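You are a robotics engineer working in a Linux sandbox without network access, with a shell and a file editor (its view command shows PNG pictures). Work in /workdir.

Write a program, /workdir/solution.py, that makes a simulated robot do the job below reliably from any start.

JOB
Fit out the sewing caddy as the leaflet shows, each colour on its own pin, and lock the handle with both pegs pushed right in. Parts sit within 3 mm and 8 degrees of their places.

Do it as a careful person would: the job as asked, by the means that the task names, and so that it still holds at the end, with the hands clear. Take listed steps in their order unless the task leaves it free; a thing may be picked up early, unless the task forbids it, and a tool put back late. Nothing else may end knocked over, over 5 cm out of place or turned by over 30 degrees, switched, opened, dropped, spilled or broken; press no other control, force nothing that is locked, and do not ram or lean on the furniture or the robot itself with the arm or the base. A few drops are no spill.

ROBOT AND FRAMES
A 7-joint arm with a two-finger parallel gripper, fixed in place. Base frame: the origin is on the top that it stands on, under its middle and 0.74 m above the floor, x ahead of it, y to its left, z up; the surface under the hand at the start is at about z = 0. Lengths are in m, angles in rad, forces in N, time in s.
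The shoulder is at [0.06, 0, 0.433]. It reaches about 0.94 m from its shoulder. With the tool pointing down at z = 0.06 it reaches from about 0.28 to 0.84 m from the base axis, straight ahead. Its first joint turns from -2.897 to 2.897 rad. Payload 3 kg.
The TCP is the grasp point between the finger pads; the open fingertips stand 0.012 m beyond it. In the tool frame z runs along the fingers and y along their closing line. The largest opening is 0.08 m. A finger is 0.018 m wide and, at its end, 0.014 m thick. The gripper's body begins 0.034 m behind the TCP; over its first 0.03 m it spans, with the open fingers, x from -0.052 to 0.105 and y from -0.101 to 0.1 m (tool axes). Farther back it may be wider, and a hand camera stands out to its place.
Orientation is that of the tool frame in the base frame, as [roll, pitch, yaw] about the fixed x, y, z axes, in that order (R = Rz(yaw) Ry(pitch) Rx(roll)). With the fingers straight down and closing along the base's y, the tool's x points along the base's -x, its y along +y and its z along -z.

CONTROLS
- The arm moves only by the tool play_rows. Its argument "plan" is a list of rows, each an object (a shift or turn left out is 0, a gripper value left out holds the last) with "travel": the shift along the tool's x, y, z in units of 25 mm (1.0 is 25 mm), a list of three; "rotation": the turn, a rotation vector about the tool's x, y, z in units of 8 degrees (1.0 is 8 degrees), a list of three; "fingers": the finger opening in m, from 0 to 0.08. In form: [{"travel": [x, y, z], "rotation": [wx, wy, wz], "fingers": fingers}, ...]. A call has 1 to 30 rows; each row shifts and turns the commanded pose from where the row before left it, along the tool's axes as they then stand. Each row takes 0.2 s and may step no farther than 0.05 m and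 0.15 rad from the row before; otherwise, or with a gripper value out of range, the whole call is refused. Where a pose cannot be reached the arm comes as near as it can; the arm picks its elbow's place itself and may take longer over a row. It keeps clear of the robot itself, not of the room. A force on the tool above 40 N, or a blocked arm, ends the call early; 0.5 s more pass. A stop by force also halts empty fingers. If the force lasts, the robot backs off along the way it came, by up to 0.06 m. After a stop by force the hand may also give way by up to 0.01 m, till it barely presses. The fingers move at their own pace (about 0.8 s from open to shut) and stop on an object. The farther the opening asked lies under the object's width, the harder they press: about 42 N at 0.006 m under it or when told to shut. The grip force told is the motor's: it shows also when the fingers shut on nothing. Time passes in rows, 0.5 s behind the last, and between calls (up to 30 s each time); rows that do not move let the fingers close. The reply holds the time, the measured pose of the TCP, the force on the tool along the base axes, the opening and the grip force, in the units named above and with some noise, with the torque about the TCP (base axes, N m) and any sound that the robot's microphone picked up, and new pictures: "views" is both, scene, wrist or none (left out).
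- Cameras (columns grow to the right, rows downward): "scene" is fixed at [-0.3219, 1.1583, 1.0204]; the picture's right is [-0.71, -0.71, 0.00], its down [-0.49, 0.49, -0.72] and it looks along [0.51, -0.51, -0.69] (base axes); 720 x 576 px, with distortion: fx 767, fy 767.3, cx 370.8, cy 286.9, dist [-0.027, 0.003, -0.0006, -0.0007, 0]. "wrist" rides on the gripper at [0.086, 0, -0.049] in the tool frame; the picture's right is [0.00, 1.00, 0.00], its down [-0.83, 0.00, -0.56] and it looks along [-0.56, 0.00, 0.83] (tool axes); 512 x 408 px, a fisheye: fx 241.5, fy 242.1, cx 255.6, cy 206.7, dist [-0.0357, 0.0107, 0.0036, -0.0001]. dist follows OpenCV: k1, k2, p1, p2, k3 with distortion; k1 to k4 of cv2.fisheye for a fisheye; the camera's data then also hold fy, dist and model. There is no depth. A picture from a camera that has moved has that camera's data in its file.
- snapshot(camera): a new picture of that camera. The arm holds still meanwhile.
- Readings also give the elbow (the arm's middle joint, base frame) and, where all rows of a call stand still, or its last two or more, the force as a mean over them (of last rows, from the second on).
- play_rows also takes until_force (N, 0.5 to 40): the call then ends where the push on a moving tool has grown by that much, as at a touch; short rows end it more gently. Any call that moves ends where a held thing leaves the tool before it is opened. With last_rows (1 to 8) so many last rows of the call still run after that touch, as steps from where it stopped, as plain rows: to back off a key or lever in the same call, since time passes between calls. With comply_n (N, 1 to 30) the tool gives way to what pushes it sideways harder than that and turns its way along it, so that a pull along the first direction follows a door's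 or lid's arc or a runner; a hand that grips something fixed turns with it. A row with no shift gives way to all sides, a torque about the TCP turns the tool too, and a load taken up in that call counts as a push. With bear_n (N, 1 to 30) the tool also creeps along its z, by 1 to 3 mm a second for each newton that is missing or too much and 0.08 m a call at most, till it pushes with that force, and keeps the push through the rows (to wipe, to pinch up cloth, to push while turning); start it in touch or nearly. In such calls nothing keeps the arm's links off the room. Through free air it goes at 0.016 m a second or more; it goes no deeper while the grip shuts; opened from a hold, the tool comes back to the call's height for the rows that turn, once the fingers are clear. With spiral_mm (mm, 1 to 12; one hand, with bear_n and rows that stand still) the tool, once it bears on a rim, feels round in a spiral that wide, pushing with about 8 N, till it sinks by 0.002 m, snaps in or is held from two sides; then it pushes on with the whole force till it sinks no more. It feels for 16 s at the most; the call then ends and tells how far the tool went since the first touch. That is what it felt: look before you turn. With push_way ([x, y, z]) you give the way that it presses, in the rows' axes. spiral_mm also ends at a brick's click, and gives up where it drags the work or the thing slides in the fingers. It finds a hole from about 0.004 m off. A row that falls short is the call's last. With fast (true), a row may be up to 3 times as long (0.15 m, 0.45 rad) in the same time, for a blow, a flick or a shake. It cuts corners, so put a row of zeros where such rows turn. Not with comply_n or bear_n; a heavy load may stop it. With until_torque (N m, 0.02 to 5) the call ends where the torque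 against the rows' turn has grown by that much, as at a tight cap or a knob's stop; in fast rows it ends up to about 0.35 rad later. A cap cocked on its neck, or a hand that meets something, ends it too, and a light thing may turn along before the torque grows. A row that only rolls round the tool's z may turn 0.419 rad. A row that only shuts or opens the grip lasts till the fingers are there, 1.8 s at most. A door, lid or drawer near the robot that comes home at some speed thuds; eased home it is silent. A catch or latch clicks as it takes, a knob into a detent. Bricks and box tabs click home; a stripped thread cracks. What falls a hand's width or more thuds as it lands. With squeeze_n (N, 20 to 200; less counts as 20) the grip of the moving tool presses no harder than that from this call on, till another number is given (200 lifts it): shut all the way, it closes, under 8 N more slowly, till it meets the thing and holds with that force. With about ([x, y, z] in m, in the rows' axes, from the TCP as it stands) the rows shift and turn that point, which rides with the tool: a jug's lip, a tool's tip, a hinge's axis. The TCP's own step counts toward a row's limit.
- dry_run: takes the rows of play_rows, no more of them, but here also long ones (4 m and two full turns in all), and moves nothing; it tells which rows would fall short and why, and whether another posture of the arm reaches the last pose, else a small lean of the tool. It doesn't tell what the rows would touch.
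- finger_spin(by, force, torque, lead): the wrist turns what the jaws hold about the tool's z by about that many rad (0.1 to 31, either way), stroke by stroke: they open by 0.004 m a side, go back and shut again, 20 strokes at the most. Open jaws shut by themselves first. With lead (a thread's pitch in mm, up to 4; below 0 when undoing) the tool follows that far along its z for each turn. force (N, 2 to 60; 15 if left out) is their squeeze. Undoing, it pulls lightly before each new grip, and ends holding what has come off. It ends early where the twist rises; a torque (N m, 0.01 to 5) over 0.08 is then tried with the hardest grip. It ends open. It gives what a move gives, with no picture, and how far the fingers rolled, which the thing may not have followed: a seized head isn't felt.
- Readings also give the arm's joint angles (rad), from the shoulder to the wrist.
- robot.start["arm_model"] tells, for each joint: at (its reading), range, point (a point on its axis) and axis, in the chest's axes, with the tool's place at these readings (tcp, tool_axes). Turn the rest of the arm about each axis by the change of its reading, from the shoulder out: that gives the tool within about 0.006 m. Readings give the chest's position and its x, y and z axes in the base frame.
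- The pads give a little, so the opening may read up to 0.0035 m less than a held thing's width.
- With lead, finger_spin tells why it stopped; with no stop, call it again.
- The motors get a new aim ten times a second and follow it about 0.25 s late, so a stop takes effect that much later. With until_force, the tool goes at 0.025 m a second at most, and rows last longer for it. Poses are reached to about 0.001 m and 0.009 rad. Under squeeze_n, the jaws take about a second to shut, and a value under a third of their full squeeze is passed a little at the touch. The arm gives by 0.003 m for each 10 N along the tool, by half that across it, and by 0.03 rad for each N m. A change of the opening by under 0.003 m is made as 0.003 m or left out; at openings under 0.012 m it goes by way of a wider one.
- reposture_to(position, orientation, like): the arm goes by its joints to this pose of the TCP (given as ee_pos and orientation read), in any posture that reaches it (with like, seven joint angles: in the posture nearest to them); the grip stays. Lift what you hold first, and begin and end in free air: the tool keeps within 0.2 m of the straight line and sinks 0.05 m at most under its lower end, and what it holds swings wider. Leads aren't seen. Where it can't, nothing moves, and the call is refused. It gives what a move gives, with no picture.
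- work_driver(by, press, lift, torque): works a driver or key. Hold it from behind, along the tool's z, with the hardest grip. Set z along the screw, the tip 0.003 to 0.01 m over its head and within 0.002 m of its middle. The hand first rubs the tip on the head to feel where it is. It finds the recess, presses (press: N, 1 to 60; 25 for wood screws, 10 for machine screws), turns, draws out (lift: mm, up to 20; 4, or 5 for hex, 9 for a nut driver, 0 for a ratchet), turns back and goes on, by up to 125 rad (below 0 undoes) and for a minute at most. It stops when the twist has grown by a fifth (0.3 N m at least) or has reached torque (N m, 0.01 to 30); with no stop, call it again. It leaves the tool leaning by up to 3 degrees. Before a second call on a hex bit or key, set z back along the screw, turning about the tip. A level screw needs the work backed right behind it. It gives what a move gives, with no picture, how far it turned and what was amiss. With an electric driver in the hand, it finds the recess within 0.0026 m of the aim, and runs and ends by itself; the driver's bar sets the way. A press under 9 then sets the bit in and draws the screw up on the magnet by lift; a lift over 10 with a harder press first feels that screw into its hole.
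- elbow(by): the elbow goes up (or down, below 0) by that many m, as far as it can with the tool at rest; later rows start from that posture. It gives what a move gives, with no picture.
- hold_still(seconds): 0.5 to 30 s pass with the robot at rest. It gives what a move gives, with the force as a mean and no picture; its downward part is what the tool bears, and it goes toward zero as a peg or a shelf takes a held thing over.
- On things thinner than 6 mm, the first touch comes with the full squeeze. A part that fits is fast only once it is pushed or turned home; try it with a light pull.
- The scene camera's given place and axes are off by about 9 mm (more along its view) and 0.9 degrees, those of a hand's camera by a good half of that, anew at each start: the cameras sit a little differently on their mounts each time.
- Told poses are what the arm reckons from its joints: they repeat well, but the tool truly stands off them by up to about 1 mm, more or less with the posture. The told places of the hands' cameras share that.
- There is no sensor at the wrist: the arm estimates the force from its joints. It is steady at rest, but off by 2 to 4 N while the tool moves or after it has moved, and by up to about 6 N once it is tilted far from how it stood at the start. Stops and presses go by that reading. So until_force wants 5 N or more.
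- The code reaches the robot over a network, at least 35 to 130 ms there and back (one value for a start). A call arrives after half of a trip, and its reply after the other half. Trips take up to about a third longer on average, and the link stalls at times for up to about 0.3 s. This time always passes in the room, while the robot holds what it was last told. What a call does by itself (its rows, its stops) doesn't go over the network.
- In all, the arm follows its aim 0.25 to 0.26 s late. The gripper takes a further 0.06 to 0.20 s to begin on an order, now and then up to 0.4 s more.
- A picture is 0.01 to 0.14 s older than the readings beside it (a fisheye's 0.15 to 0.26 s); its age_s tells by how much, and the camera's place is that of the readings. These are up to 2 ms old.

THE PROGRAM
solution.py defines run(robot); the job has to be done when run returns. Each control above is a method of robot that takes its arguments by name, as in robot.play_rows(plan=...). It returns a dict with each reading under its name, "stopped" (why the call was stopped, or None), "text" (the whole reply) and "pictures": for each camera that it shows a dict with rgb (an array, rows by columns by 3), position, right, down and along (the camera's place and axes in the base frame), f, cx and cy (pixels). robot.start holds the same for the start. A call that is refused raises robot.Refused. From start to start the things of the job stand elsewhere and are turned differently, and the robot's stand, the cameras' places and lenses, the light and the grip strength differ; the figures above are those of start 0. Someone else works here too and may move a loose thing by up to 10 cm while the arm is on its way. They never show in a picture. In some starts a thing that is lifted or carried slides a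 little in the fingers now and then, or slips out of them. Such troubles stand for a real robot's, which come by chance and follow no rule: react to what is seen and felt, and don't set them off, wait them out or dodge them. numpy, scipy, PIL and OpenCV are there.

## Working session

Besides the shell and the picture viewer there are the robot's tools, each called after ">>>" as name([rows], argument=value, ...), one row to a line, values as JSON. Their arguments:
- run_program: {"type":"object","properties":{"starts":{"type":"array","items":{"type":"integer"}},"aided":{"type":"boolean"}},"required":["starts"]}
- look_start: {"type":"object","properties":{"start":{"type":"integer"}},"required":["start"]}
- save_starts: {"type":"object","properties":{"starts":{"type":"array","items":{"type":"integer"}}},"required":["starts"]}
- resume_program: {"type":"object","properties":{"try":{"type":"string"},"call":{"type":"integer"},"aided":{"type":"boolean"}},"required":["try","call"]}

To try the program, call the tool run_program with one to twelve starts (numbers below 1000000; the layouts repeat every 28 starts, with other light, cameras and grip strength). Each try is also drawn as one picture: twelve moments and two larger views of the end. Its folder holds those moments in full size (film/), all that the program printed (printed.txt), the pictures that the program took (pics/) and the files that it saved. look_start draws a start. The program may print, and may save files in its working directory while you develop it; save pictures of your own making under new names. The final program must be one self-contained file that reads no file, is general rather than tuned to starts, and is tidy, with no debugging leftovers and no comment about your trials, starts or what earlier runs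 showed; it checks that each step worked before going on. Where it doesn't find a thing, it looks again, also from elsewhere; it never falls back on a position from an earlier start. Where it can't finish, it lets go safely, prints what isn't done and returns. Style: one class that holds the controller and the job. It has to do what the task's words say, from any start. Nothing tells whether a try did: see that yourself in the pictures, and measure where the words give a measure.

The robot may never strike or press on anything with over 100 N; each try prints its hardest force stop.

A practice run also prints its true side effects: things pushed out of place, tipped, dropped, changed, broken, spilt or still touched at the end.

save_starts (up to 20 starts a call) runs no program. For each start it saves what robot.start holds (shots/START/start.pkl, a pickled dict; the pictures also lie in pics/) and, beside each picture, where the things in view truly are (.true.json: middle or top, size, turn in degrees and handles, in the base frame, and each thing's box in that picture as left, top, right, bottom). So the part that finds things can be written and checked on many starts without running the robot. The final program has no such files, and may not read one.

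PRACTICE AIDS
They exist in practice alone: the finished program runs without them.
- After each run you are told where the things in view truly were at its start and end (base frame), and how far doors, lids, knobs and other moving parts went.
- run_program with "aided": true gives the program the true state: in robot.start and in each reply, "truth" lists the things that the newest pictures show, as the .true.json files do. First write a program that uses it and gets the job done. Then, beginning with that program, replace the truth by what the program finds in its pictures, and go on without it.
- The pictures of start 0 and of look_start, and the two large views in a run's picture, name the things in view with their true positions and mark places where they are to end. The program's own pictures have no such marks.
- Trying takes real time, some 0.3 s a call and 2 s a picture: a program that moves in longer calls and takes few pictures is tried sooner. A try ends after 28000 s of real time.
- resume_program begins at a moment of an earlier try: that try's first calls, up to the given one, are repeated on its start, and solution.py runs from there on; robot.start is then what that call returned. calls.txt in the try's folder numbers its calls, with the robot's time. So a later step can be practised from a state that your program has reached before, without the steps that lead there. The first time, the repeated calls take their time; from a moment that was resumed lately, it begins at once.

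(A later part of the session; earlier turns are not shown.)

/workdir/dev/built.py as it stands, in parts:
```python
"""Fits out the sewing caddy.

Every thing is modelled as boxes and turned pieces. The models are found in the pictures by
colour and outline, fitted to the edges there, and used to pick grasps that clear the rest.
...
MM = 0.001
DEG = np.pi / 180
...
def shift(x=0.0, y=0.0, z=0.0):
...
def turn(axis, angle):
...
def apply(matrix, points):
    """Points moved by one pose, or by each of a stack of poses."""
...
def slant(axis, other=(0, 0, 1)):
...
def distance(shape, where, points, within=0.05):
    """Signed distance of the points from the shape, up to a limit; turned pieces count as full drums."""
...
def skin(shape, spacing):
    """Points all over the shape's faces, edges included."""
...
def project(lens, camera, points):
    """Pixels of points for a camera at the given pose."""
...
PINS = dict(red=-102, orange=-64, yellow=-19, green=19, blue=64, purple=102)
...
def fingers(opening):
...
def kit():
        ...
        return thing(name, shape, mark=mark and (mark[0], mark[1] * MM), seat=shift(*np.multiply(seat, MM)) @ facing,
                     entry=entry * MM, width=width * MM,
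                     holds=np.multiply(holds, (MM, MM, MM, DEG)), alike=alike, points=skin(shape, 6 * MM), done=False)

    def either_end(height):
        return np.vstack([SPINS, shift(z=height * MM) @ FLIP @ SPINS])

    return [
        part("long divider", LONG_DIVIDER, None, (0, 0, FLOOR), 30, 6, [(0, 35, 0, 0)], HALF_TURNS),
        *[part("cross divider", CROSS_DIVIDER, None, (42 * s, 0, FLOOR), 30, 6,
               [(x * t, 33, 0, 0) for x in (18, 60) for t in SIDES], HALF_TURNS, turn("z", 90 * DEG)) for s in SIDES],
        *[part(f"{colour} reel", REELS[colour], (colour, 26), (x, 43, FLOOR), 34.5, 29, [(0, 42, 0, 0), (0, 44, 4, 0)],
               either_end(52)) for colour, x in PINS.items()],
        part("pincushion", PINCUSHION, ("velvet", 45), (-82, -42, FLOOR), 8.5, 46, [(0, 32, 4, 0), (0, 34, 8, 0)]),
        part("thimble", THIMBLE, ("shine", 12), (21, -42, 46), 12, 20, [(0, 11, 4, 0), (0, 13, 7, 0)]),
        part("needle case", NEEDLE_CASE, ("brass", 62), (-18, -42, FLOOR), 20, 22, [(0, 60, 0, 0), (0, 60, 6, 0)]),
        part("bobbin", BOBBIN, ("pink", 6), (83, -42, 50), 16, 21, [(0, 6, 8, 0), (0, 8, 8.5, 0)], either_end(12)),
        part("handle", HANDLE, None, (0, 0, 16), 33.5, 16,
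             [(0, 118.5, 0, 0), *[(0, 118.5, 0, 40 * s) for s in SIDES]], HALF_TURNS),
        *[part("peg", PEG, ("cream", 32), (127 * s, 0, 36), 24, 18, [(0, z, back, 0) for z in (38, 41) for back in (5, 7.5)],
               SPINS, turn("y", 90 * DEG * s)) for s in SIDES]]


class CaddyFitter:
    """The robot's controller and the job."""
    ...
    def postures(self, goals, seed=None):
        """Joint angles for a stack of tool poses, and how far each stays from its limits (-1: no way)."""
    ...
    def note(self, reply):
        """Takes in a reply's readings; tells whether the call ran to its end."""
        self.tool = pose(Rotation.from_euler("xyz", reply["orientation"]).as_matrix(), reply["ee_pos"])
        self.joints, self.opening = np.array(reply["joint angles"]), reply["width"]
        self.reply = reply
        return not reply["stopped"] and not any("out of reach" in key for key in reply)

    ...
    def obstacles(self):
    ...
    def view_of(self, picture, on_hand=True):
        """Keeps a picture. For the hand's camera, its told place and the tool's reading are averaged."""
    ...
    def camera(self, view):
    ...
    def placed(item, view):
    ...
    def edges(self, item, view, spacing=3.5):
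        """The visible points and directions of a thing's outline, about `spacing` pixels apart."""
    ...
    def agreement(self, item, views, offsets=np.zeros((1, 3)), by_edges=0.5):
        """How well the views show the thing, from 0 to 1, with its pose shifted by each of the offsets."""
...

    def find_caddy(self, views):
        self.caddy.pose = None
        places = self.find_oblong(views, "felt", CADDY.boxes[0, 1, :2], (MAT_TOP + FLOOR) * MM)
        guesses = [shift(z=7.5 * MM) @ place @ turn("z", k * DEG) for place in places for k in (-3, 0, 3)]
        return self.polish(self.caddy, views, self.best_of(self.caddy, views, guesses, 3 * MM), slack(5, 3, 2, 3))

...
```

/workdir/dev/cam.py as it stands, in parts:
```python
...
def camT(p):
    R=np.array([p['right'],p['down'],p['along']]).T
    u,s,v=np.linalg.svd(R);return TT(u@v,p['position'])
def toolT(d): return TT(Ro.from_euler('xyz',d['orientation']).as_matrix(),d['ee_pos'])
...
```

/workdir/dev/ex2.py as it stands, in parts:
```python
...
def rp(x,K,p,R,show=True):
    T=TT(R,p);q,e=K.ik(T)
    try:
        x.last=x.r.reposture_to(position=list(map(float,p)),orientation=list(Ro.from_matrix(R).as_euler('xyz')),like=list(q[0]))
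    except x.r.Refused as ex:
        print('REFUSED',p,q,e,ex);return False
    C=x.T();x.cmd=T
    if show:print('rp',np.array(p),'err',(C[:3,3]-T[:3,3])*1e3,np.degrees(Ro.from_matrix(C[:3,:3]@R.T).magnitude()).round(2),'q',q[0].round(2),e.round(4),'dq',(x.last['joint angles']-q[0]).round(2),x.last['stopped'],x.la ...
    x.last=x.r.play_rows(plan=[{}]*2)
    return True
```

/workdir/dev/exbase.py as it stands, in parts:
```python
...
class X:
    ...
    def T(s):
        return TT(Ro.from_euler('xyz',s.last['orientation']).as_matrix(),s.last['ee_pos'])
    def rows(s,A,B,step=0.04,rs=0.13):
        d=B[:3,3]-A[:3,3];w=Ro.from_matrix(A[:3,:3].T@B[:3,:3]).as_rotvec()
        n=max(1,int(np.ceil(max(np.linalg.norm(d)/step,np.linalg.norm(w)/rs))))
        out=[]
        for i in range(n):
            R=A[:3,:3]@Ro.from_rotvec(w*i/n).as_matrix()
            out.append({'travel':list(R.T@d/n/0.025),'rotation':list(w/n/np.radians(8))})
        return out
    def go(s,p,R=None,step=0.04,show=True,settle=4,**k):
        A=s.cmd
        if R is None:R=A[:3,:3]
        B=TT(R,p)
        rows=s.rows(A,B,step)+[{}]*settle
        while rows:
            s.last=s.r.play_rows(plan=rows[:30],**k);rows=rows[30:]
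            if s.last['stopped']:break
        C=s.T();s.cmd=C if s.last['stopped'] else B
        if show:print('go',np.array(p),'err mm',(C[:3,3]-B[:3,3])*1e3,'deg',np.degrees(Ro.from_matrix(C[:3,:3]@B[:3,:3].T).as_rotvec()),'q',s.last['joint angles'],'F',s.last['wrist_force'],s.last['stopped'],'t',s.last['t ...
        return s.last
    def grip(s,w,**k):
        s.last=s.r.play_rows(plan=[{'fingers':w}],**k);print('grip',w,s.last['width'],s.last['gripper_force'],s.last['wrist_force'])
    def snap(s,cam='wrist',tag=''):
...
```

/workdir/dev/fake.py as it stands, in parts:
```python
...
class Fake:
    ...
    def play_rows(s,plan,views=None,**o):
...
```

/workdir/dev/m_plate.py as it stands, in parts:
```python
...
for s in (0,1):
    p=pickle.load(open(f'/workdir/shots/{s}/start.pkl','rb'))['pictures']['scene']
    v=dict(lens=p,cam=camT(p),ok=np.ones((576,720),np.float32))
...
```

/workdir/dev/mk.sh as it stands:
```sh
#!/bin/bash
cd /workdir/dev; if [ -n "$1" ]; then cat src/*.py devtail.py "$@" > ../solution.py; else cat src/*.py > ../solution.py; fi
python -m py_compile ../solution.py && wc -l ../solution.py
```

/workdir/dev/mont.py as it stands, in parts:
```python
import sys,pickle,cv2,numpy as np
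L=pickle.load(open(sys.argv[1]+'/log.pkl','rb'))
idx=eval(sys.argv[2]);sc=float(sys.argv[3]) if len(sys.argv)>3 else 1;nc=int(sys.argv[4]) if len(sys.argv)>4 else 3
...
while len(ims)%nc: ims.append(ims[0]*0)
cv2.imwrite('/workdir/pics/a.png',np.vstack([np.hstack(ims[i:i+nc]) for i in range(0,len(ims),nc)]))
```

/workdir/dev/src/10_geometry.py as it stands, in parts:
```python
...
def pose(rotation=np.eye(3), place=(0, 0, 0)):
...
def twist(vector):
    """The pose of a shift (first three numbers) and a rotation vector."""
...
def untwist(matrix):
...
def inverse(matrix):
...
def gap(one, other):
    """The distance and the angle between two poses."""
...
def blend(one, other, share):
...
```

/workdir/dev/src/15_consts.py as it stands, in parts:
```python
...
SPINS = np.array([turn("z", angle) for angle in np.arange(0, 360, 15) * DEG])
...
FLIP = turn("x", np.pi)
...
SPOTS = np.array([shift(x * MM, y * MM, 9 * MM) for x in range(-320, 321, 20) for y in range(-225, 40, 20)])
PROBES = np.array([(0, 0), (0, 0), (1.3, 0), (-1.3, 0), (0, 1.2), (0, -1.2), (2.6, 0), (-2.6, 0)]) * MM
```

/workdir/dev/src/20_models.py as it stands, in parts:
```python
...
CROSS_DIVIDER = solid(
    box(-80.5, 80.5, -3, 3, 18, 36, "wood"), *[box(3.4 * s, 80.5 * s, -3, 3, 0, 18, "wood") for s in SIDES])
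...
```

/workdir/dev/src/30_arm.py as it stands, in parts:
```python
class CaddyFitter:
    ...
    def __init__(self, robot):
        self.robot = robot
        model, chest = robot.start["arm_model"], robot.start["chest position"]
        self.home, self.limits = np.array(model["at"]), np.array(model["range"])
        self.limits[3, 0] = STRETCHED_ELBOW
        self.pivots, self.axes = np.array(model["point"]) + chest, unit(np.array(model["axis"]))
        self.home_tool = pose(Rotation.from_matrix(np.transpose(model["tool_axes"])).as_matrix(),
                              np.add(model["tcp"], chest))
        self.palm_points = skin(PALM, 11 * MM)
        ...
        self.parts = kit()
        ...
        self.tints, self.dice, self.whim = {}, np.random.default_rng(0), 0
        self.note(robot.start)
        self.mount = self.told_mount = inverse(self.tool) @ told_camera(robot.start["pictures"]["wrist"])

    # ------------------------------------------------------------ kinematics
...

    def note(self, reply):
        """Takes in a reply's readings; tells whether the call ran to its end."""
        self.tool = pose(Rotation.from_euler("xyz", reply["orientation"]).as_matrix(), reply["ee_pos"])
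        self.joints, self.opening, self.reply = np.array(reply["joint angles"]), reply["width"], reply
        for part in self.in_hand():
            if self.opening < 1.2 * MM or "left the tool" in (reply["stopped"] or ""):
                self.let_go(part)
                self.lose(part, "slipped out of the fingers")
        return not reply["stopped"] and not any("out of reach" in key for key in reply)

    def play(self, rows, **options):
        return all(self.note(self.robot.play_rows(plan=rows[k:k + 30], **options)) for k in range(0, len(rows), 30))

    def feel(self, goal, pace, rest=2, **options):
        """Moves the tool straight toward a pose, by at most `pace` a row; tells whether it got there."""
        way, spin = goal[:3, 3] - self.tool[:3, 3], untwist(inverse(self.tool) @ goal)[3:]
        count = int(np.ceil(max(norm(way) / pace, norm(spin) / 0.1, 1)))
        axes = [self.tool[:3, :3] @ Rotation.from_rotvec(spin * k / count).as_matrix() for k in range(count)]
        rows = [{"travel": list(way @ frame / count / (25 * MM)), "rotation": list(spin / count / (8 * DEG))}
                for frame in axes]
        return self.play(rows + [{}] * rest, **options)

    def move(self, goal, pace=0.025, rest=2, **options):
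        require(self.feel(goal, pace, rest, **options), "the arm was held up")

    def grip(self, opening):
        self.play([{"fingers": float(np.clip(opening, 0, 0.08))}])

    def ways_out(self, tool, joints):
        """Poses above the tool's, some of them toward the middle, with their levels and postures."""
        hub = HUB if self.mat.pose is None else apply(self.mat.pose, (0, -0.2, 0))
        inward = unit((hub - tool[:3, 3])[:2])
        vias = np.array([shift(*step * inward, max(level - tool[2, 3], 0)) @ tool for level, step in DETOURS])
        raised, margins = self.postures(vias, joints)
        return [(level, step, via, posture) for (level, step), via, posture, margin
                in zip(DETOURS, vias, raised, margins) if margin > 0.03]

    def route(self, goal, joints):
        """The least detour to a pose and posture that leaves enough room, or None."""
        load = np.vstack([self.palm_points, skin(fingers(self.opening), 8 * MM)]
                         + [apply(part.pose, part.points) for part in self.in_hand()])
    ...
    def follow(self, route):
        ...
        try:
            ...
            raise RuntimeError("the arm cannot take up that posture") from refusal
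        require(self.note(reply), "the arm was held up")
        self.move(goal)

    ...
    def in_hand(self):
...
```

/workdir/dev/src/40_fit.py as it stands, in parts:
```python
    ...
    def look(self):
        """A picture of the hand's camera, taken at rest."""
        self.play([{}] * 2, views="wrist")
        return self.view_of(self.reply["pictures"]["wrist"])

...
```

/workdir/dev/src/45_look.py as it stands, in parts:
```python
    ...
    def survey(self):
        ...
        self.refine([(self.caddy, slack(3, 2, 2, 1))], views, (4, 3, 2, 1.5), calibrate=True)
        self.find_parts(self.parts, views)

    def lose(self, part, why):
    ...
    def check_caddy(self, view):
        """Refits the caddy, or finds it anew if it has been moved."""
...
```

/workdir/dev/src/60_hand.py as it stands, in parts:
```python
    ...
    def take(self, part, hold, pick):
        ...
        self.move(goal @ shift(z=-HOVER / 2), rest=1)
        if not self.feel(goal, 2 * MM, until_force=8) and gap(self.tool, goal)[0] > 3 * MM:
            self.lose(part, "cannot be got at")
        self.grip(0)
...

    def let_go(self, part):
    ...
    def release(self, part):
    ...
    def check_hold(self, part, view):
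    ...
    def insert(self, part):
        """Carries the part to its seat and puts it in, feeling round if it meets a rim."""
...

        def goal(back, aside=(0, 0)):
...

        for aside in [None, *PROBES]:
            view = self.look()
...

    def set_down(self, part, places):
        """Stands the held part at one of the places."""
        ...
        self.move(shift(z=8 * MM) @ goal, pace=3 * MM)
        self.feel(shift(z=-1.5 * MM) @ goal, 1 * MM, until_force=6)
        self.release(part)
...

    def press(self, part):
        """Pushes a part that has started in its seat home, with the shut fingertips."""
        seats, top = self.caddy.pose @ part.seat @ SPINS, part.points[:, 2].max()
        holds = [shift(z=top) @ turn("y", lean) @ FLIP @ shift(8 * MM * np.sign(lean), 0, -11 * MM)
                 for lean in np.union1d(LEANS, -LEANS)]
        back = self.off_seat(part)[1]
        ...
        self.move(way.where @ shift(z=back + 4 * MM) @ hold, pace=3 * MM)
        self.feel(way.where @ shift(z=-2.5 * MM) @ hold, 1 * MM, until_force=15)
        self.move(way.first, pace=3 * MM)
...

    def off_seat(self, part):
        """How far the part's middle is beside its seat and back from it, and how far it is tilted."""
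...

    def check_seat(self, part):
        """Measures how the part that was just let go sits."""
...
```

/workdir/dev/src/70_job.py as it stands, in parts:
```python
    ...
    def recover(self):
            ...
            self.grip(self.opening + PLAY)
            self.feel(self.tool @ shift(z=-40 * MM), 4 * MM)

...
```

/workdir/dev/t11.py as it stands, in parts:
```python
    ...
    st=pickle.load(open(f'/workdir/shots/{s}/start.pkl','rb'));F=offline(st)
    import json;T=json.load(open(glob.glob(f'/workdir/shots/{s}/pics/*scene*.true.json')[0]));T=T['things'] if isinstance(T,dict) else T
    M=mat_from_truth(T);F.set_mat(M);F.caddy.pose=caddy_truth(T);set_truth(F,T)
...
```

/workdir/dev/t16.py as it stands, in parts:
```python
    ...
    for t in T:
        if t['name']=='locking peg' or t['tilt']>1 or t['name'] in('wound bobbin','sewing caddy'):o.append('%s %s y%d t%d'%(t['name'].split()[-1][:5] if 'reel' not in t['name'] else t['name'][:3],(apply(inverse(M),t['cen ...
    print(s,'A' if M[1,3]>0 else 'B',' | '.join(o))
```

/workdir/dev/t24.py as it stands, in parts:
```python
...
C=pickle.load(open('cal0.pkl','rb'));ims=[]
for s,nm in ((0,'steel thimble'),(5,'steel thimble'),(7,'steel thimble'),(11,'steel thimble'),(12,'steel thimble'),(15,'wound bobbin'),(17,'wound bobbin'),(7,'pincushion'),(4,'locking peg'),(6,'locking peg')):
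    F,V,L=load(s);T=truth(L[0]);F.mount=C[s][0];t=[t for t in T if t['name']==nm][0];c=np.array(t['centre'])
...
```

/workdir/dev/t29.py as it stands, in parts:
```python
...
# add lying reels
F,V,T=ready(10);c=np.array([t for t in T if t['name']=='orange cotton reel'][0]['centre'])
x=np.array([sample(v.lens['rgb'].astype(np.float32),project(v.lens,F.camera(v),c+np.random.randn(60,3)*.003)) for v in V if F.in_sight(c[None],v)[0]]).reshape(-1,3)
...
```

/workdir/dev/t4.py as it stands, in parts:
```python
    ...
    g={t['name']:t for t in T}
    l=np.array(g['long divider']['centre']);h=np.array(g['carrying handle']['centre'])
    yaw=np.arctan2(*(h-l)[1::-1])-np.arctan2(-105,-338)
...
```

```bash
cd /workdir/dev; cp devtail.py devtail_old.py; cat > devtail.py <<'EOF'

import pickle, time, traceback, functools
np.set_printoptions(precision=1,suppress=True,linewidth=200)
def fmt(T):
    return np.r_[T[:3,3]*1e3,np.degrees(Rotation.from_matrix(T[:3,:3]).as_euler('xyz'))]
def truth(r):
    T=r.get('truth',[]);return T['things'] if isinstance(T,dict) else T
def mat_from_truth(T):
    g={t['name']:t for t in T}
    l=np.array(g['long divider']['centre']);h=np.array(g['carrying handle']['centre'])
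    yaw=np.arctan2(*(h-l)[1::-1])-np.arctan2(-105,-338)
    return shift(l[0],l[1],0)@turn('z',yaw)@shift(0,-0.0155,0)
def caddy_truth(T):
    c=[t for t in T if t['name']=='sewing caddy'][0]
    return shift(*c['centre'])@turn('z',c['yaw']*DEG)@shift(z=-0.033)
NAMES={'sewing caddy':'caddy','pincushion':'pincushion','steel thimble':'thimble','needle case':'needle case','wound bobbin':'bobbin','carrying handle':'handle','locking peg':'peg','long divider':'long divider','cross divider':'cross divider',**{c+' cotton reel':c+' reel' for c in PINS}}
LOG,STATES,TRACE=[],[],[None]
def say(*a):
    if TRACE[0]:print(*a,file=TRACE[0],flush=True)
class Proxy:
    def __init__(s,robot):
        s.r=robot;s.start=robot.start;s.Refused=robot.Refused;s.keep('start',{},robot.start)
    def keep(s,name,kw,reply):
        r=dict(reply);r['pictures']={}
        for k,p in (reply.get('pictures') or {}).items():
            p['call']=len(LOG);r['pictures'][k]={**p,'rgb':cv2.imencode('.png',p['rgb'],[cv2.IMWRITE_PNG_COMPRESSION,1])[1]}
        LOG.append((name,kw,r))
        odd=[k[:60] for k in reply if 'out of reach' in k]+[str(reply[k])[:60] for k in reply if 'sound' in k and reply[k]]
        if reply.get('stopped') or odd:say('      #%d'%(len(LOG)-1),name,(reply.get('stopped') or '')[:70],odd or '','F',reply.get('wrist_force'))
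    def __getattr__(s,name):
        def call(**kw):
            try:reply=getattr(s.r,name)(**kw)
            except s.Refused as e:
                say('      REFUSED',name,str(e)[:150]);LOG.append((name,kw,{'refused':str(e)}));raise
            s.keep(name,kw,reply);return reply
        return call
def err(F,item,view=None):
    """estimate less truth, in mm"""
    if item.pose is None:return 'none'
    W=F.placed(item,view or SimpleNamespace(tool=F.tool));c=apply(W,item.shape.middle if item is not F.caddy else (0,0,.033))
    for _,_,r in LOG[::-1]:
        T=[t for t in truth(r) if NAMES.get(t['name'])==item.name] if r.get('pictures') else []
        if T:
            t=min(T,key=lambda t:norm(c-t['centre']))
            dy=(np.degrees(np.arctan2(W[1,0],W[0,0]))-t['yaw']+90)%180-90
            return 'err%s tilt %.0f/%.0f'%((c-t['centre'])*1e3,np.degrees(slant(W[:3,2])),t['tilt'])+('' if item.mark else ' dyaw %.1f'%dy)
        if view is not None and r.get('pictures'):break
    return 'at%s tilt %.0f'%((c*1e3).round(),np.degrees(slant(W[:3,2])))
def state(F,tag,items,views):
    STATES.append(dict(call=len(LOG)-1,tag=tag,items=[F.things.index(i) if False else [k for k,t in enumerate(F.things) if t is i][0] for i in items],mount=F.mount,tints=dict(F.tints),
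        views=[(v.lens.get('call',0),v.on_hand,v.nudge.copy()) for v in views],things=[{k:v for k,v in vars(t).items() if k in('pose','held','last','sure','fitted')} for t in F.things]))
    return 's%d'%(len(STATES)-1)
def wrap(name,before=None,after=None):
    if not hasattr(CaddyFitter,name):return
    f=getattr(CaddyFitter,name)
    @functools.wraps(f)
    def g(F,*a,**k):
        t=time.process_time()
        if before:before(F,*a)
        r=f(F,*a,**k)
        F.cpu=time.process_time()-t
        if after:after(F,r,*a)
        return r
    setattr(CaddyFitter,name,g)
def now(F):return '#%d t%.0f'%(len(LOG)-1,F.reply['time'])
def tilt_of(T):return np.degrees(slant(-T[:3,2]))
def dump():pickle.dump((LOG,STATES),open('log.pkl','wb'))
def traced():
    wrap('install',lambda F,p:say('==',p.name,now(F),state(F,'install',[p],[])),lambda F,r,p:say('  ->',r,'cpu %.0f'%F.cpu))
    for n in 'take insert press set_down search shift_aside make_way'.split():
        wrap(n,lambda F,p,*a,n=n:say(' ',n,p.name,now(F),state(F,n,[p],[])))
    wrap('recover',lambda F:say('  recover',now(F)))
    wrap('plan',None,lambda F,r,p,*a:say('  plan',p.name,'cpu %.0f'%F.cpu,r and 'hold %s pick cost %.1f tilt %.0f'%(fmt(r[0]).round(),r[1].cost,tilt_of(r[1].first))))
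    wrap('take',None,lambda F,r,p,*a:say('    width %.1f force %s'%(F.opening*1e3,F.reply['gripper_force'])))
    wrap('track',None,lambda F,r,p,v,*a:say('    track',p.name,'held'*p.held,'%.2f'%r,err(F,p,v),state(F,'track',[p],[v])))
    wrap('find_parts',None,lambda F,r,P,V:[say('    found',state(F,'find',P,V),'cpu %.0f'%F.cpu)]+[say('     ',p.name,'%.2f'%(F.agreement(p,V)[0] if p.pose is not None else 0),err(F,p)) for p in P])
    wrap('find_caddy',None,lambda F,r,V:say('    caddy',err(F,F.caddy),state(F,'caddy',[F.caddy],V)))
    wrap('release',lambda F,p:say('    release',now(F),'off',np.array(F.off_seat(SimpleNamespace(**{**vars(p),'pose':F.tool@p.pose})))*(1e3,1e3,1/DEG),'F',F.reply['wrist_force']))
    wrap('polish',None,lambda F,r,p,V,*a:setattr(F,'polished',(r,V)))
    wrap('check_seat',None,lambda F,r,p:say('    seat %.2f'%F.polished[0],np.array(F.off_seat(p))*(1e3,1e3,1/DEG),err(F,p,F.polished[1][0]),state(F,'seat',[p],F.polished[1])))
    wrap('lose',lambda F,p,why:say('    LOSE',p.name,why,now(F),state(F,'lose',[p],[])))
    global require
    def require(c,o):
        if not c:say('    FAIL',o);raise RuntimeError(o)
def dev_run(robot,job=None):
    TRACE[0]=open('trace.txt','w');traced();F=CaddyFitter(Proxy(robot))
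    try:(job or CaddyFitter.run)(F)
    except Exception:
        say(traceback.format_exc());print(traceback.format_exc()[-400:])
    finally:say('END',now(F),'cpu %.0f'%time.process_time());state(F,'end',[],[]);dump()
EOF
cat > x_all.py <<'EOF'
def run(robot):dev_run(robot)
EOF
cat > lib.py <<'EOF'
import sys,glob,pickle,time,os,json;sys.path.insert(0,'/workdir/dev')
_src=''.join(open(f).read() for f in sorted(glob.glob('/workdir/dev/src/*.py')))
open('/workdir/dev/built.py','w').write(_src)
exec(compile(_src,'/workdir/dev/built.py','exec'))
exec(compile(open('/workdir/dev/devtail.py').read(),'/workdir/dev/devtail.py','exec'))
np.set_printoptions(precision=2,suppress=True,linewidth=200)
def offline(start):
    return CaddyFitter(SimpleNamespace(start=start))
def draw(F,v,items,zoom=2,size=None,at=None):
    im=cv2.resize((255*(v.lens['rgb']/255.)**0.7).astype(np.uint8)[:,:,::-1],None,fx=zoom,fy=zoom,interpolation=cv2.INTER_CUBIC);U=[np.zeros((0,2))]
    for it in items:
        if it.pose is None:continue
        P,T=F.edges(it,v,8/zoom);uv=project(v.lens,F.camera(v),P);U.append(uv)
        for u in uv:cv2.circle(im,tuple(np.round(((u+0.5)*zoom-0.5)*4).astype(int)),4,(0,255,0),-1,cv2.LINE_AA,2)
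    if size:
        c=(project(v.lens,F.camera(v),at) if at is not None else np.vstack(U).mean(0) if len(np.vstack(U)) else np.zeros(2))*zoom
        return cv2.getRectSubPix(im,size if isinstance(size,tuple) else (size,size),(float(c[0]),float(c[1])))
    return im
def label(im,t): return cv2.putText(im.copy(),str(t),(4,16),0,0.5,(0,255,255),1,cv2.LINE_AA)
def show(ims,nc=1):
    h=max(i.shape[0] for i in ims);w=max(i.shape[1] for i in ims)
    ims=[cv2.copyMakeBorder(i,0,h-i.shape[0],0,w-i.shape[1],0) for i in ims]
    while len(ims)%nc: ims.append(ims[0]*0)
    cv2.imwrite('/workdir/pics/a.png',np.vstack([np.hstack(ims[i:i+nc]) for i in range(0,len(ims),nc)]))
SURVEYS={int(f.split('start')[1].split('/')[0]):f for f in sorted(glob.glob('/workdir/runs/00[89]_start*/log.pkl')) if 'start8' not in f}
def load(s):
    L=pickle.load(open(SURVEYS[s],'rb'));F=offline(L[0]);V=[]
    for r in L[1:]:
        F.note(r);V.append(F.view_of(r['pictures']['wrist']));V[-1].opening=r['width']
    return F,V,L
def shot(s):
    st=pickle.load(open(f'/workdir/shots/{s}/start.pkl','rb'));F=offline(st)
    T=json.load(open(glob.glob(f'/workdir/shots/{s}/pics/*scene*.true.json')[0]));T=T['things'] if isinstance(T,dict) else T
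    return F,T,st
def why(F,G,opening,part=None):
    out=[]
    for nm,pts in (('palm',F.palm_points),('tips',skin(fingers(opening),4.5*MM))):
        P=apply(G,pts)
        for o in F.obstacles():
            if o is part and nm=='tips':continue
            d=distance(o.shape,o.pose,P,.02)
            if d.min()<(.008 if nm=='palm' else .002):out.append('%s/%s %.0f@%s'%(nm,o.name,d.min()*1e3,(pts[d.argmin()]*1e3).round().astype(int)))
    j,m=F.postures(G[None]);return 'm%.2f q4 %.2f '%(m[0],j[0,3])+'; '.join(out)
def folder(run):
    a,_,b=run.partition('_');return glob.glob(f'/workdir/runs/{a}_start{b}' if b else f'/workdir/runs/{a}_*')[0]
def replay(run):
    return pickle.load(open(folder(run)+'/log.pkl','rb'))
def reply(L,n):
    r=dict(L[n][2]);r['pictures']={k:{**p,'rgb':cv2.imdecode(p['rgb'],1)} for k,p in r['pictures'].items()};return r
def view_at(F,L,n,on_hand=True):
    k=max(k for k in range(n+1) if 'ee_pos' in L[k][2]);held=[(p,p.held) for p in F.parts]
    for p,_ in held:p.held=False
    F.note(L[k][2])
    for p,h in held:p.held=h
    return F.view_of(reply(L,n)['pictures']['wrist' if on_hand else 'scene'],on_hand)
def restore(L,st):
    F=offline(reply(L,0));F.mount=st['mount'];F.tints=dict(st['tints']);V=[]
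    for n,on_hand,nudge in st['views']:
        V.append(view_at(F,L,n,on_hand));V[-1].nudge=nudge.copy()
    F.note(L[max(k for k in range(st['call']+1) if 'ee_pos' in L[k][2])][2])
    for t,d in zip(F.things,st['things']):vars(t).update(d)
    LOG[:]=L[:st['call']+1]
    return F,V,[F.things[k] for k in st['items']]
EOF
cat > ov.py <<'EOF'
"""ov.py RUN_START "state indices" zoom ncol [size]: overlays of logged fits (size: crop round the item)"""
from lib import *
L,S=replay(sys.argv[1]);ims=[];zoom=float(sys.argv[3])
for k in eval(sys.argv[2]):
    F,V,items=restore(L,S[k])
    for v in V:
        it=items[-1]
        if len(sys.argv)>5:im=draw(F,v,items,zoom,int(sys.argv[5]),apply(F.placed(it,v) if it.pose is not None else it.last,it.shape.middle))
        else:im=draw(F,v,items,zoom)
        ims.append(label(im,'s%d #%d'%(k,v.lens.get('call',0))))
show(ims,int(sys.argv[4]))
EOF
./mk.sh x_all.py; cat t27.py | head -40
```

```text
1399 ../solution.py
from lib import *
C=pickle.load(open('cal2.pkl','rb'))
def ready(s):
    F,V,L=load(s);F.mount,M,F.caddy.pose,N=C[s];F.set_mat(M)
    for v,n in zip(V,N):v.nudge=n.copy()
    P=F.parts
    for k,x,y,z,a in ((0,0,15.5,9,0),(1,-275,-44.5,9,90),(2,-215,-44.5,9,90),(13,-338,-89.5,9,90)):P[k].pose=M@shift(x*MM,y*MM,z*MM)@turn('z',a*DEG)
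    return F,V,truth(L[0])
def terr(p,T):
    c=apply(p.pose,p.shape.middle);ts=[t for t in T if NAMES.get(t['name'])==p.name]
    if not ts:return '(no truth)'
    t=min(ts,key=lambda t:norm(t['centre']-c));return '%s t%d/%d'%(((c-t['centre'])*1e3).round(1),slant(p.pose[:3,2])/DEG,t['tilt'])
if __name__=='__main__':
  for s in eval(sys.argv[1]):
    F,V,T=ready(s);t0=time.time();grid,votes=F.ground_plan(V,np.array([12,25,45,70])*MM);print(s,'plan %.1fs'%(time.time()-t0),)
    W=pickle.load(open(f'/tmp/parts{s}.pkl','rb'));ks=eval(sys.argv[2])
    for k in range(16):
        if k not in ks and W[k] is not None:F.parts[k].pose=W[k]
    for k in ks:
        p=F.parts[k];t0=time.time();sc=F.find_part(p,V,grid,votes)
        print('   %-12s'%p.name,np.array([f[0] for f in p.fits]),terr(p,T),'%.0fs'%(time.time()-t0),flush=True)
    pickle.dump([p.pose for p in F.parts],open(f'/tmp/parts{s}.pkl','wb'))
```

>>> run_program(starts=[2], aided=true)

```text
start 2: the program ran to its end; ended at 170 s after 76 calls; force stops 0; side effects: none; picture: runs/019_start2/film.png
truly, at the start (base frame, m): sewing caddy middle [0.49, -0.229, 0.042], turned -180.0 degrees; long divider middle [0.49, -0.384, 0.027], turned -180.0 degrees; cross divider middle [0.765, -0.323, 0.027], turned -90.0 degrees; cross divider middle [0.705, -0.323, 0.027], turned -90.0 degrees; red cotton reel middle [0.203, -0.305, 0.035], turned 85.0 degrees; orange cotton reel middle [0.291, -0.134, 0.035], turned 165.0 degrees; yellow cotton reel middle [0.215, -0.389, 0.035], turned -180.0 degrees; green cotton reel middle [0.269, -0.338, 0.035], turned 141.0 degrees; blue cotton reel middle [0.215, -0.239, 0.035], turned -180.0 degrees; purple cotton reel middle [0.28, -0.389, 0.035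], turned -180.0 degrees; wound bobbin middle [0.15, -0.244, 0.015], turned -180.0 degrees; pincushion middle [0.175, -0.164, 0.038], turned -180.0 degrees; needle case middle [0.15, -0.379, 0.046], turned -180.0 degrees; steel thimble middle [0.15, -0.309, 0.021], turned -180.0 degrees; carrying handle middle [0.828, -0.278, 0.072], turned -90.0 degrees; locking peg middle [0.727, -0.085, 0.009], turned 65.0 degrees
truly, at the end (base frame, m): sewing caddy middle [0.49, -0.228, 0.042], turned -180.0 degrees; long divider middle [0.491, -0.229, 0.047], turned -180.0 degrees; cross divider middle [0.765, -0.323, 0.027], turned -90.0 degrees; cross divider middle [0.448, -0.228, 0.064], turned -90.0 degrees; red cotton reel middle [0.203, -0.305, 0.035], turned 85.0 degrees; orange cotton reel middle [0.291, -0.134, 0.035], turned 165.0 degrees; yellow cotton reel middle [0.215, -0.389, 0.035], turned -180.0 degrees; green cotton reel middle [0.269, -0.338, 0.035], turned 141.0 degrees; blue cotton reel middle [0.215, -0.239, 0.035], turned -180.0 degrees; purple cotton reel middle [0.28, -0.389, 0.035], turned -180.0 degrees; wound bobbin middle [0.15, -0.244, 0.015], turned -180.0 degrees; pincushion middle [0.175, -0.164, 0.038], turned -180.0 degrees; needle case middle [0.15, -0.379, 0.046], turned -180.0 degrees; steel thimble middle [0.15, -0.309, 0.021], turned -180.0 degrees; carrying handle middle [0.828, -0.278, 0.072], turned -90.0 degrees; locking peg middle [0.727, -0.085, 0.009], turned 65.0 degrees
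cross divider: the fingers cannot get behind the cross divider
cross divider: the fingers cannot get behind the cross divider
cross divider: the fingers cannot get behind the cross divider
cross divider: the fingers cannot get behind the cross divider
cross divider: the fingers cannot get behind the cross divider
cross divider: the fingers cannot get behind the cross divider
cross divider: the fingers cannot get behind the cross divider
cross divider: the fingers cannot get behind the cross divider
```

```bash
cd /workdir/runs/019_start2; cut -c1-170 trace.txt | head -80
```

```text
    caddy err[ 0.3 -0.1  0.1] tilt 0/0 dyaw -0.2 s0
    found s1 cpu 62
      long divider 0.52 err[ 0.5  0.  -0.3] tilt 0/0 dyaw 0.1
      cross divider 0.56 err[ 1.  -0.8  0.2] tilt 2/0 dyaw 0.1
      cross divider 0.58 err[ 0.7 -0.7 -0.2] tilt 0/0 dyaw 0.2
      red reel 0.59 err[ 0.2 -0.3 -0.2] tilt 0/0
      orange reel 0.57 err[ 0.3  0.2 -0.1] tilt 180/0
      yellow reel 0.55 err[ 0.3 -0.2 -0. ] tilt 0/0
      green reel 0.55 err[ 0.1 -0.3 -0. ] tilt 180/0
      blue reel 0.52 err[ 0.1 -0.2 -0.2] tilt 0/0
      purple reel 0.48 err[ 0.1 -0.1 -0. ] tilt 0/0
      pincushion 0.51 err[-0.2 -0.2 -0.6] tilt 0/0
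      thimble 0.35 err[ 0.2 -0.1 -0.8] tilt 0/0
      needle case 0.35 err[ 0.5 -0.1 -0.1] tilt 0/0
      bobbin 0.44 err[ 0.2 -0.2 -0.3] tilt 180/0
      handle 0.53 err[ 0.3 -0.4 -0.7] tilt 0/0 dyaw -0.1
      peg 0.39 err[-418.7    5.9    0.6] tilt 91/1
      peg 0.33 err[ 0.4 -0.1  0.1] tilt 94/1
== long divider #35 t56 s2
  plan long divider cpu 0 hold [  0.   0.  35. 180.   0.   0.] pick cost 3.1 tilt 7
  take long divider #35 t56 s3
    track long divider  0.63 err[ 0.9  0.3 -0.2] tilt 0/0 dyaw -0.0 s4
    width 5.4 force 36.8
  insert long divider #43 t102 s5
    track caddy  0.59 err[ 0.5 -0.4  0.2] tilt 0/0 dyaw 0.0 s6
    track long divider held 0.62 err[-0.1  0.3  1. ] tilt 0/0 dyaw -0.4 s7
    track caddy  0.58 err[ 0.5 -0.4  0.3] tilt 0/0 dyaw 0.0 s8
    track long divider held 0.61 err[-0.  -0.5  0.7] tilt 0/0 dyaw 0.1 s9
    release #51 t118 off [0.5 0.5 0.2] F [-0.6, 0.7, 3.7]
    track caddy  0.58 err[ 0.7 -0.4  0.3] tilt 0/0 dyaw -0.0 s10
    seat 0.70 [0.1 0.8 0.4] err[-0.4  0.6  1.1] tilt 0/0 dyaw 0.1 s11
  -> True cpu 2
== cross divider #54 t125 s12
  plan cross divider cpu 0 hold [ 18.   0.  33. 180.   0.   0.] pick cost 0.0 tilt 2
  take cross divider #54 t125 s13
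    track cross divider  0.66 err[ 0.7 -0.2  0.3] tilt 2/0 dyaw -0.1 s14
    width 5.4 force 36.8
  insert cross divider #63 t142 s15
    track caddy  0.55 err[ 0.1 -0.1  0.4] tilt 0/0 dyaw 0.1 s16
    track cross divider held 0.54 err[0.  0.1 1. ] tilt 0/0 dyaw -0.1 s17
    track caddy  0.54 err[ 0.1 -0.1  0.5] tilt 0/0 dyaw 0.1 s18
    track cross divider held 0.56 err[-0.7  0.6  0.9] tilt 0/0 dyaw -0.1 s19
      #71 play_rows stopped in row 12: the force on the tool changed by as much as was ask  F [1.0, 0.3, 0.1]
    release #71 t157 off [ 0.2 18.4  0.4] F [1.0, 0.3, 0.1]
    track caddy  0.53 err[ 0.  -0.1  0.4] tilt 0/0 dyaw 0.1 s20
    seat 0.70 [ 0.3 18.7  0.9] err[-0.1 -0.3  2.1] tilt 1/1 dyaw -0.1 s21
  press cross divider #74 t162 s22
    FAIL the fingers cannot get behind the cross divider
  recover #74 t162
  press cross divider #76 t170 s23
    FAIL the fingers cannot get behind the cross divider
  recover #76 t170
  press cross divider #76 t170 s24
    FAIL the fingers cannot get behind the cross divider
  recover #76 t170
  press cross divider #76 t170 s25
    FAIL the fingers cannot get behind the cross divider
  recover #76 t170
  press cross divider #76 t170 s26
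    FAIL the fingers cannot get behind the cross divider
  recover #76 t170
  press cross divider #76 t170 s27
    FAIL the fingers cannot get behind the cross divider
  recover #76 t170
  press cross divider #76 t170 s28
    FAIL the fingers cannot get behind the cross divider
  recover #76 t170
  press cross divider #76 t170 s29
    FAIL the fingers cannot get behind the cross divider
  recover #76 t170
  -> False cpu 30
END #76 t170 cpu 106
```

```bash
cd /workdir/dev; cat > t40.py <<'EOF'
from lib import *
L,S=replay(sys.argv[1]);a,b=int(sys.argv[2]),int(sys.argv[3])
P=lambda r:pose(Rotation.from_euler('xyz',r['orientation']).as_matrix(),r['ee_pos'])
cmd=P(L[0][2])
for n,(name,kw,r) in enumerate(L):
    if 'ee_pos' not in r or n==0:continue
    old=cmd
    if name=='reposture_to':cmd=pose(Rotation.from_euler('xyz',kw['orientation']).as_matrix(),kw['position'])
    else:
        for row in kw['plan']:cmd=cmd@twist(np.r_[np.array(row.get('travel',[0,0,0]))*.025,np.array(row.get('rotation',[0,0,0]))*8*DEG])
    M=P(r);e=np.r_[(M[:3,3]-cmd[:3,3])*1e3,Rotation.from_matrix(M[:3,:3]@cmd[:3,:3].T).as_rotvec()/DEG]
    if a<=n<=b:print(n,name[:4],len(kw.get('plan',[])),'t%.1f'%r['time'],'step',((cmd[:3,3]-old[:3,3])*1e3).round(1),'meas-cmd',e.round(1),'F',r['wrist_force'],'w%.1f'%(r['width']*1e3),'STOP' if r['stopped'] else '')
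    if r['stopped']:cmd=M
EOF
OMP_NUM_THREADS=1 python t40.py 019 44 74; python -c "
from lib import *
L,S=replay('019');print(L[71][2]['text'])"
```

```text
44 play 4 t103.9 step [-0.2  0.1 80.4] meas-cmd [ 0.1  0.4  0.2  0.1  0.2 -0.3] F [1.1, -0.1, -1.1] w5.4 
45 repo 0 t105.3 step [  0.6 150.8   0.5] meas-cmd [ 0.2  0.3 -0.1 -0.2  0.1  0.2] F [2.0, 0.3, -0.3] w5.4 
46 play 4 t106.7 step [ -0.1  -0.2 -43.2] meas-cmd [ 0.1  0.2 -0.3  0.  -0.  -0.3] F [0.6, 0.3, -0.7] w5.4 
47 play 2 t107.8 step [0. 0. 0.] meas-cmd [ 0.2  0.2 -0.2  0.  -0.1 -0.1] F [0.6, 0.3, -0.8] w5.4 
48 play 7 t110.1 step [ 0.5  0.4 -9. ] meas-cmd [-0.2 -0.1  0.1  0.3 -0.2 -0.1] F [2.8, 0.2, -1.0] w5.4 
49 play 2 t111.1 step [0. 0. 0.] meas-cmd [-0.2  0.   0.2  0.3 -0.2  0. ] F [2.8, 0.4, -0.9] w5.4 
50 play 3 t112.6 step [ 0.6  0.1 -1.5] meas-cmd [ 0.4  0.1  0.4 -0.2  0.   0.1] F [0.6, -0.1, 0.4] w5.4 
51 play 25 t118.2 step [ -0.6   0.1 -34.1] meas-cmd [ 0.7 -0.4  1.9  0.  -0.   0.2] F [-0.6, 0.7, 3.7] w5.4 
52 play 1 t120.1 step [0. 0. 0.] meas-cmd [ 0.7 -0.4  1.9  0.  -0.   0.1] F [0.5, -0.2, -1.5] w12.2 
53 play 13 t123.6 step [-0.1 -0.2 40. ] meas-cmd [ 0.2  0.2 -0.7  0.  -0.   0.1] F [1.2, 0.7, -1.1] w12.2 
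54 play 2 t124.6 step [0. 0. 0.] meas-cmd [ 0.2  0.1 -0.7  0.  -0.   0.1] F [1.0, 0.8, -1.3] w12.2 
55 play 1 t126.3 step [0. 0. 0.] meas-cmd [ 0.2  0.1 -0.8  0.  -0.   0.1] F [0.9, 0.7, -1.2] w16.2 
56 play 1 t127.3 step [ 0.   0.  18.7] meas-cmd [ 0.8 -0.3 -0.5  0.  -0.1  0.1] F [0.7, -0.7, 0.1] w16.2 
57 repo 0 t130.3 step [ 211.3 -113.3   -0.8] meas-cmd [-0.6  0.2 -0.4  0.   0.2  0.2] F [0.4, 0.9, -0.6] w16.2 
58 play 3 t131.6 step [  0.6  -0.2 -12.5] meas-cmd [ 0.5 -0.3 -0.1 -0.  -0.2  0.3] F [0.1, 0.8, -1.0] w16.2 
59 play 2 t132.6 step [0. 0. 0.] meas-cmd [ 0.4 -0.2 -0.1 -0.  -0.2  0.3] F [0.1, 0.9, -1.0] w16.2 
60 play 3 t133.9 step [ -0.3   1.1 -32.7] meas-cmd [-0.2  0.  -0.2  0.2  0.  -0.1] F [0.5, 0.0, -1.3] w16.2 
61 play 19 t138.3 step [  2.   -0.3 -32.4] meas-cmd [-0.3  0.4  0.1  0.   0.2  0. ] F [1.1, -0.1, 0.0] w16.2 
62 play 1 t139.6 step [0. 0. 0.] meas-cmd [-0.4  0.3  0.1  0.   0.2  0. ] F [0.9, -0.1, 0.1] w5.4 
63 play 9 t142.0 step [-0.1  0.  25. ] meas-cmd [-0.   0.3  0.3  0.   0.2  0. ] F [0.9, 1.5, -1.2] w5.4 
64 play 4 t143.9 step [-0.3  0.  82.3] meas-cmd [-0.1  0.9 -0.2  0.   0.2  0. ] F [0.6, 1.0, -1.2] w5.4 
65 repo 0 t146.5 step [-256.4   95.1    0.3] meas-cmd [-0.3  0.  -0.2  0.  -0.2  0.1] F [1.2, 0.2, -1.0] w5.4 
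66 play 4 t147.9 step [  0.2  -0.  -45.3] meas-cmd [-0.3  0.5 -0.3  0.   0.2  0. ] F [0.3, 0.8, 0.1] w5.4 
67 play 2 t148.9 step [0. 0. 0.] meas-cmd [-0.3  0.5 -0.3  0.   0.2  0.1] F [0.3, 0.9, 0.0] w5.4 
68 play 7 t151.3 step [-0.3 -0.1 -8.6] meas-cmd [ 0.   0.1 -0.1  0.  -0.2 -0. ] F [1.6, 0.1, -1.6] w5.4 
69 play 2 t152.3 step [0. 0. 0.] meas-cmd [ 0.   0.1  0.   0.  -0.2 -0. ] F [1.6, 0.1, -1.6] w5.4 
70 play 3 t153.8 step [-0.4  0.6 -1.6] meas-cmd [-0.2  0.1  0.1 -0.2 -0.3  0.3] F [0.7, 0.4, -1.2] w5.4 
71 play 25 t156.8 step [  0.    0.1 -34.1] meas-cmd [ 0.2 -0.1 19.6 -0.3 -0.3  0.6] F [1.0, 0.3, 0.1] w5.4 STOP
72 play 1 t157.8 step [0. 0. 0.] meas-cmd [-0.8  0.1 -0.2  0.5  0.2 -0.4] F [1.8, 0.0, -0.3] w12.2 
73 play 13 t161.0 step [ 0.1  0.4 40. ] meas-cmd [-0.7 -0.1 -0.6  0.5  0.2 -0.4] F [0.6, -0.3, -0.9] w12.2 
74 play 2 t162.1 step [0. 0. 0.] meas-cmd [-0.7 -0.1 -0.6  0.5  0.2 -0.4] F [0.7, -0.3, -0.9] w12.2 
time: 156.8
ee_pos: [0.4483, -0.2458, 0.08]
orientation: [3.14, -0.011, -1.562]
wrist_force: [1.0, 0.3, 0.1]
torque: [-0.09, 0.11, 0.08]
width: 0.0054
gripper_force: 37.4
joint angles: [-0.552, 0.562, -0.012, 2.447, -0.021, 0.127, -2.121]
elbow: [0.2619, -0.1258, 0.656]
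joints allow a turn about the tool's z of: [5.061, -2.269]
chest position: [-0.0001, 0.0001, 0.4329]
chest axes: [[1.0, 0.0, 0.0], [0.0, 1.0, 0.0], [0.0, 0.0, 1.0]]
stopped in row 12: the force on the tool changed by as much as was asked; the commanded pose now lies on the row's line, as far along as the tool got
```

```bash
cd /workdir/dev; python - <<'EOF'
import re
def sub(f,a,b):
    s=open(f).read();assert a in s,(f,a);open(f,'w').write(s.replace(a,b,1))
s=open('src/30_arm.py').read()
i=s.index('    def note(self');j=s.index('    def ways_out')
s=s[:i]+'''    def note(self, reply):
        """Takes in a reply's readings; tells whether the call ran to its end."""
        self.tool = pose(Rotation.from_euler("xyz", reply["orientation"]).as_matrix(), reply["ee_pos"])
        self.joints, self.opening, self.reply = np.array(reply["joint angles"]), reply["width"], reply
        ran = not reply["stopped"] and not any("out of reach" in key for key in reply)
        if not ran:
            self.aim = self.tool
        for part in self.in_hand():
            if self.opening < 1.2 * MM or "left the tool" in (reply["stopped"] or ""):
                self.let_go(part)
                self.lose(part, "slipped out of the fingers")
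        return ran

    def lead(self, stops, **options):
        """Leads the tool through these poses, one a row; tells whether it got to the last."""
        for batch in (stops[k:k + 30] for k in range(0, len(stops), 30)):
            steps = [untwist(inverse(one) @ other) for one, other in zip([self.aim, *batch], batch)]
            rows = [{"travel": step[:3], "rotation": step[3:]} for step in np.round(steps / ROW, 6).tolist()]
            self.aim = batch[-1]
            if not self.note(self.robot.play_rows(plan=rows, **options)):
                return False
        return True

    def line_to(self, goal, pace):
        way, spin = gap(self.aim, goal)
        count = int(np.ceil(max(way / pace, spin / 0.1, 1)))
        return [blend(self.aim, goal, (k + 1) / count) for k in range(count)]

    def move(self, goal, pace=0.025, rest=2):
        """Moves the tool straight to a pose, by at most `pace` a row."""
        require(self.lead(self.line_to(goal, pace) + [goal] * rest), "the arm was held up")

    def feel(self, goal, pace, force):
        """Moves the tool straight toward a pose, till it meets this force."""
        start, way = self.aim, (goal - self.aim)[:3, 3]
        if not self.lead(self.line_to(goal, pace) + [goal] * 2, until_force=force):
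            self.aim = blend(start, goal, way @ (self.tool - start)[:3, 3] / (way @ way + 1e-12))

    def grip(self, opening):
        self.note(self.robot.play_rows(plan=[{"fingers": float(np.clip(opening, 0, 0.08))}]))

'''+s[j:]
s=s.replace('''        self.note(robot.start)
''','''        self.note(robot.start)
        self.aim = self.tool
''').replace('''        require(self.note(reply), "the arm was held up")
''','''        self.aim = last
        require(self.note(reply), "the arm was held up")
''')
open('src/30_arm.py','w').write(s)
sub('src/15_consts.py','STRETCHED_ELBOW','ROW = np.repeat([25 * MM, 8 * DEG], 3)\nSTRETCHED_ELBOW')
sub('src/15_consts.py','PROBES =','''SWIRL = [size * MM * np.array([np.cos(k * 0.8), np.sin(k * 0.8)]) for k, size in enumerate(np.linspace(0.3, 1.8, 24))]
PROBES =''')
sub('src/40_fit.py','self.play([{}] * 2, views="wrist")','self.lead([self.aim] * 2, views="wrist")')
sub('src/60_hand.py','''        if not self.feel(goal, 2 * MM, until_force=8) and gap(self.tool, goal)[0] > 3 * MM:
''','''        self.feel(goal, 2 * MM, 8)
        if gap(self.tool, goal)[0] > 3 * MM:
''')
s=open('src/60_hand.py').read()
i=s.index('        for aside in [None');j=s.index('    def set_down')
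s=s[:i]+'''        def short():
            return (inverse(self.caddy.pose @ seat) @ self.tool @ part.pose)[2, 3]

        for aside in [None, *PROBES]:
            view = self.look()
            self.check_caddy(view)
            self.check_hold(part, view)
            if aside is None:
                self.move(goal(entry + 4 * MM), pace=2 * MM)
                continue
            self.move(goal(entry + 3 * MM, aside), pace=2 * MM)
            self.feel(goal(-1 * MM, aside), 1.5 * MM, 8)
            if short() < max(entry - 6 * MM, entry / 2):
                for _ in range(3):
                    if short() > 2.5 * MM:
                        self.lead([goal(short() - 2.5 * MM, beside) for beside in [*SWIRL, (0, 0), (0, 0)]])
                        self.feel(goal(-1 * MM), 1.5 * MM, 8)
                return self.release(part)
            self.move(goal(entry + 4 * MM, aside), pace=2 * MM)
        raise RuntimeError(f"the {part.name} does not go in")

'''+s[j:]
s=s.replace('1 * MM, until_force=6)','1 * MM, 6)').replace('1 * MM, until_force=15)','1 * MM, 15)')
s=s.replace('''        seats, top = self.caddy.pose @ part.seat @ SPINS, part.points[:, 2].max()
        holds = [shift(z=top) @ turn("y", lean) @ FLIP @ shift(8 * MM * np.sign(lean), 0, -11 * MM)
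''','''        seats = self.caddy.pose @ part.seat @ part.alike[:len(SPINS)]
        top = shift(part.holds[0][0] * (part.shape is CROSS_DIVIDER), 0, part.points[:, 2].max())
        holds = [top @ turn("y", lean) @ FLIP @ shift(8 * MM * np.sign(lean), 0, -11 * MM)
''')
open('src/60_hand.py','w').write(s)
sub('src/70_job.py','self.feel(self.tool @ shift(z=-40 * MM), 4 * MM)','self.feel(self.tool @ shift(z=-40 * MM), 4 * MM, 15)')
EOF
grep -n "self.play\|until_force\|self.tool @ shift\|@ self.tool" src/*.py
```

```text
src/30_arm.py:101:        if not self.lead(self.line_to(goal, pace) + [goal] * 2, until_force=force):
src/60_hand.py:20:        self.move(shift(z=25 * MM) @ self.tool, pace=3 * MM, rest=0)
src/60_hand.py:28:        self.move(self.tool @ shift(z=-40 * MM), pace=4 * MM)
src/60_hand.py:45:            return (inverse(self.caddy.pose @ seat) @ self.tool @ part.pose)[2, 3]
src/60_hand.py:94:        self.move(self.tool @ shift(z=-30 * MM))
src/70_job.py:56:            self.feel(self.tool @ shift(z=-40 * MM), 4 * MM, 15)
```

```bash
cd /workdir/dev; sed -i 's/self.move(shift(z=25 \* MM) @ self.tool/self.move(shift(z=25 * MM) @ self.aim/; s/self.move(self.tool @ shift/self.move(self.aim @ shift/; s/self.feel(self.tool @ shift/self.feel(self.aim @ shift/' src/60_hand.py src/70_job.py; ./mk.sh x_all.py
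```

```text
1425 ../solution.py
```

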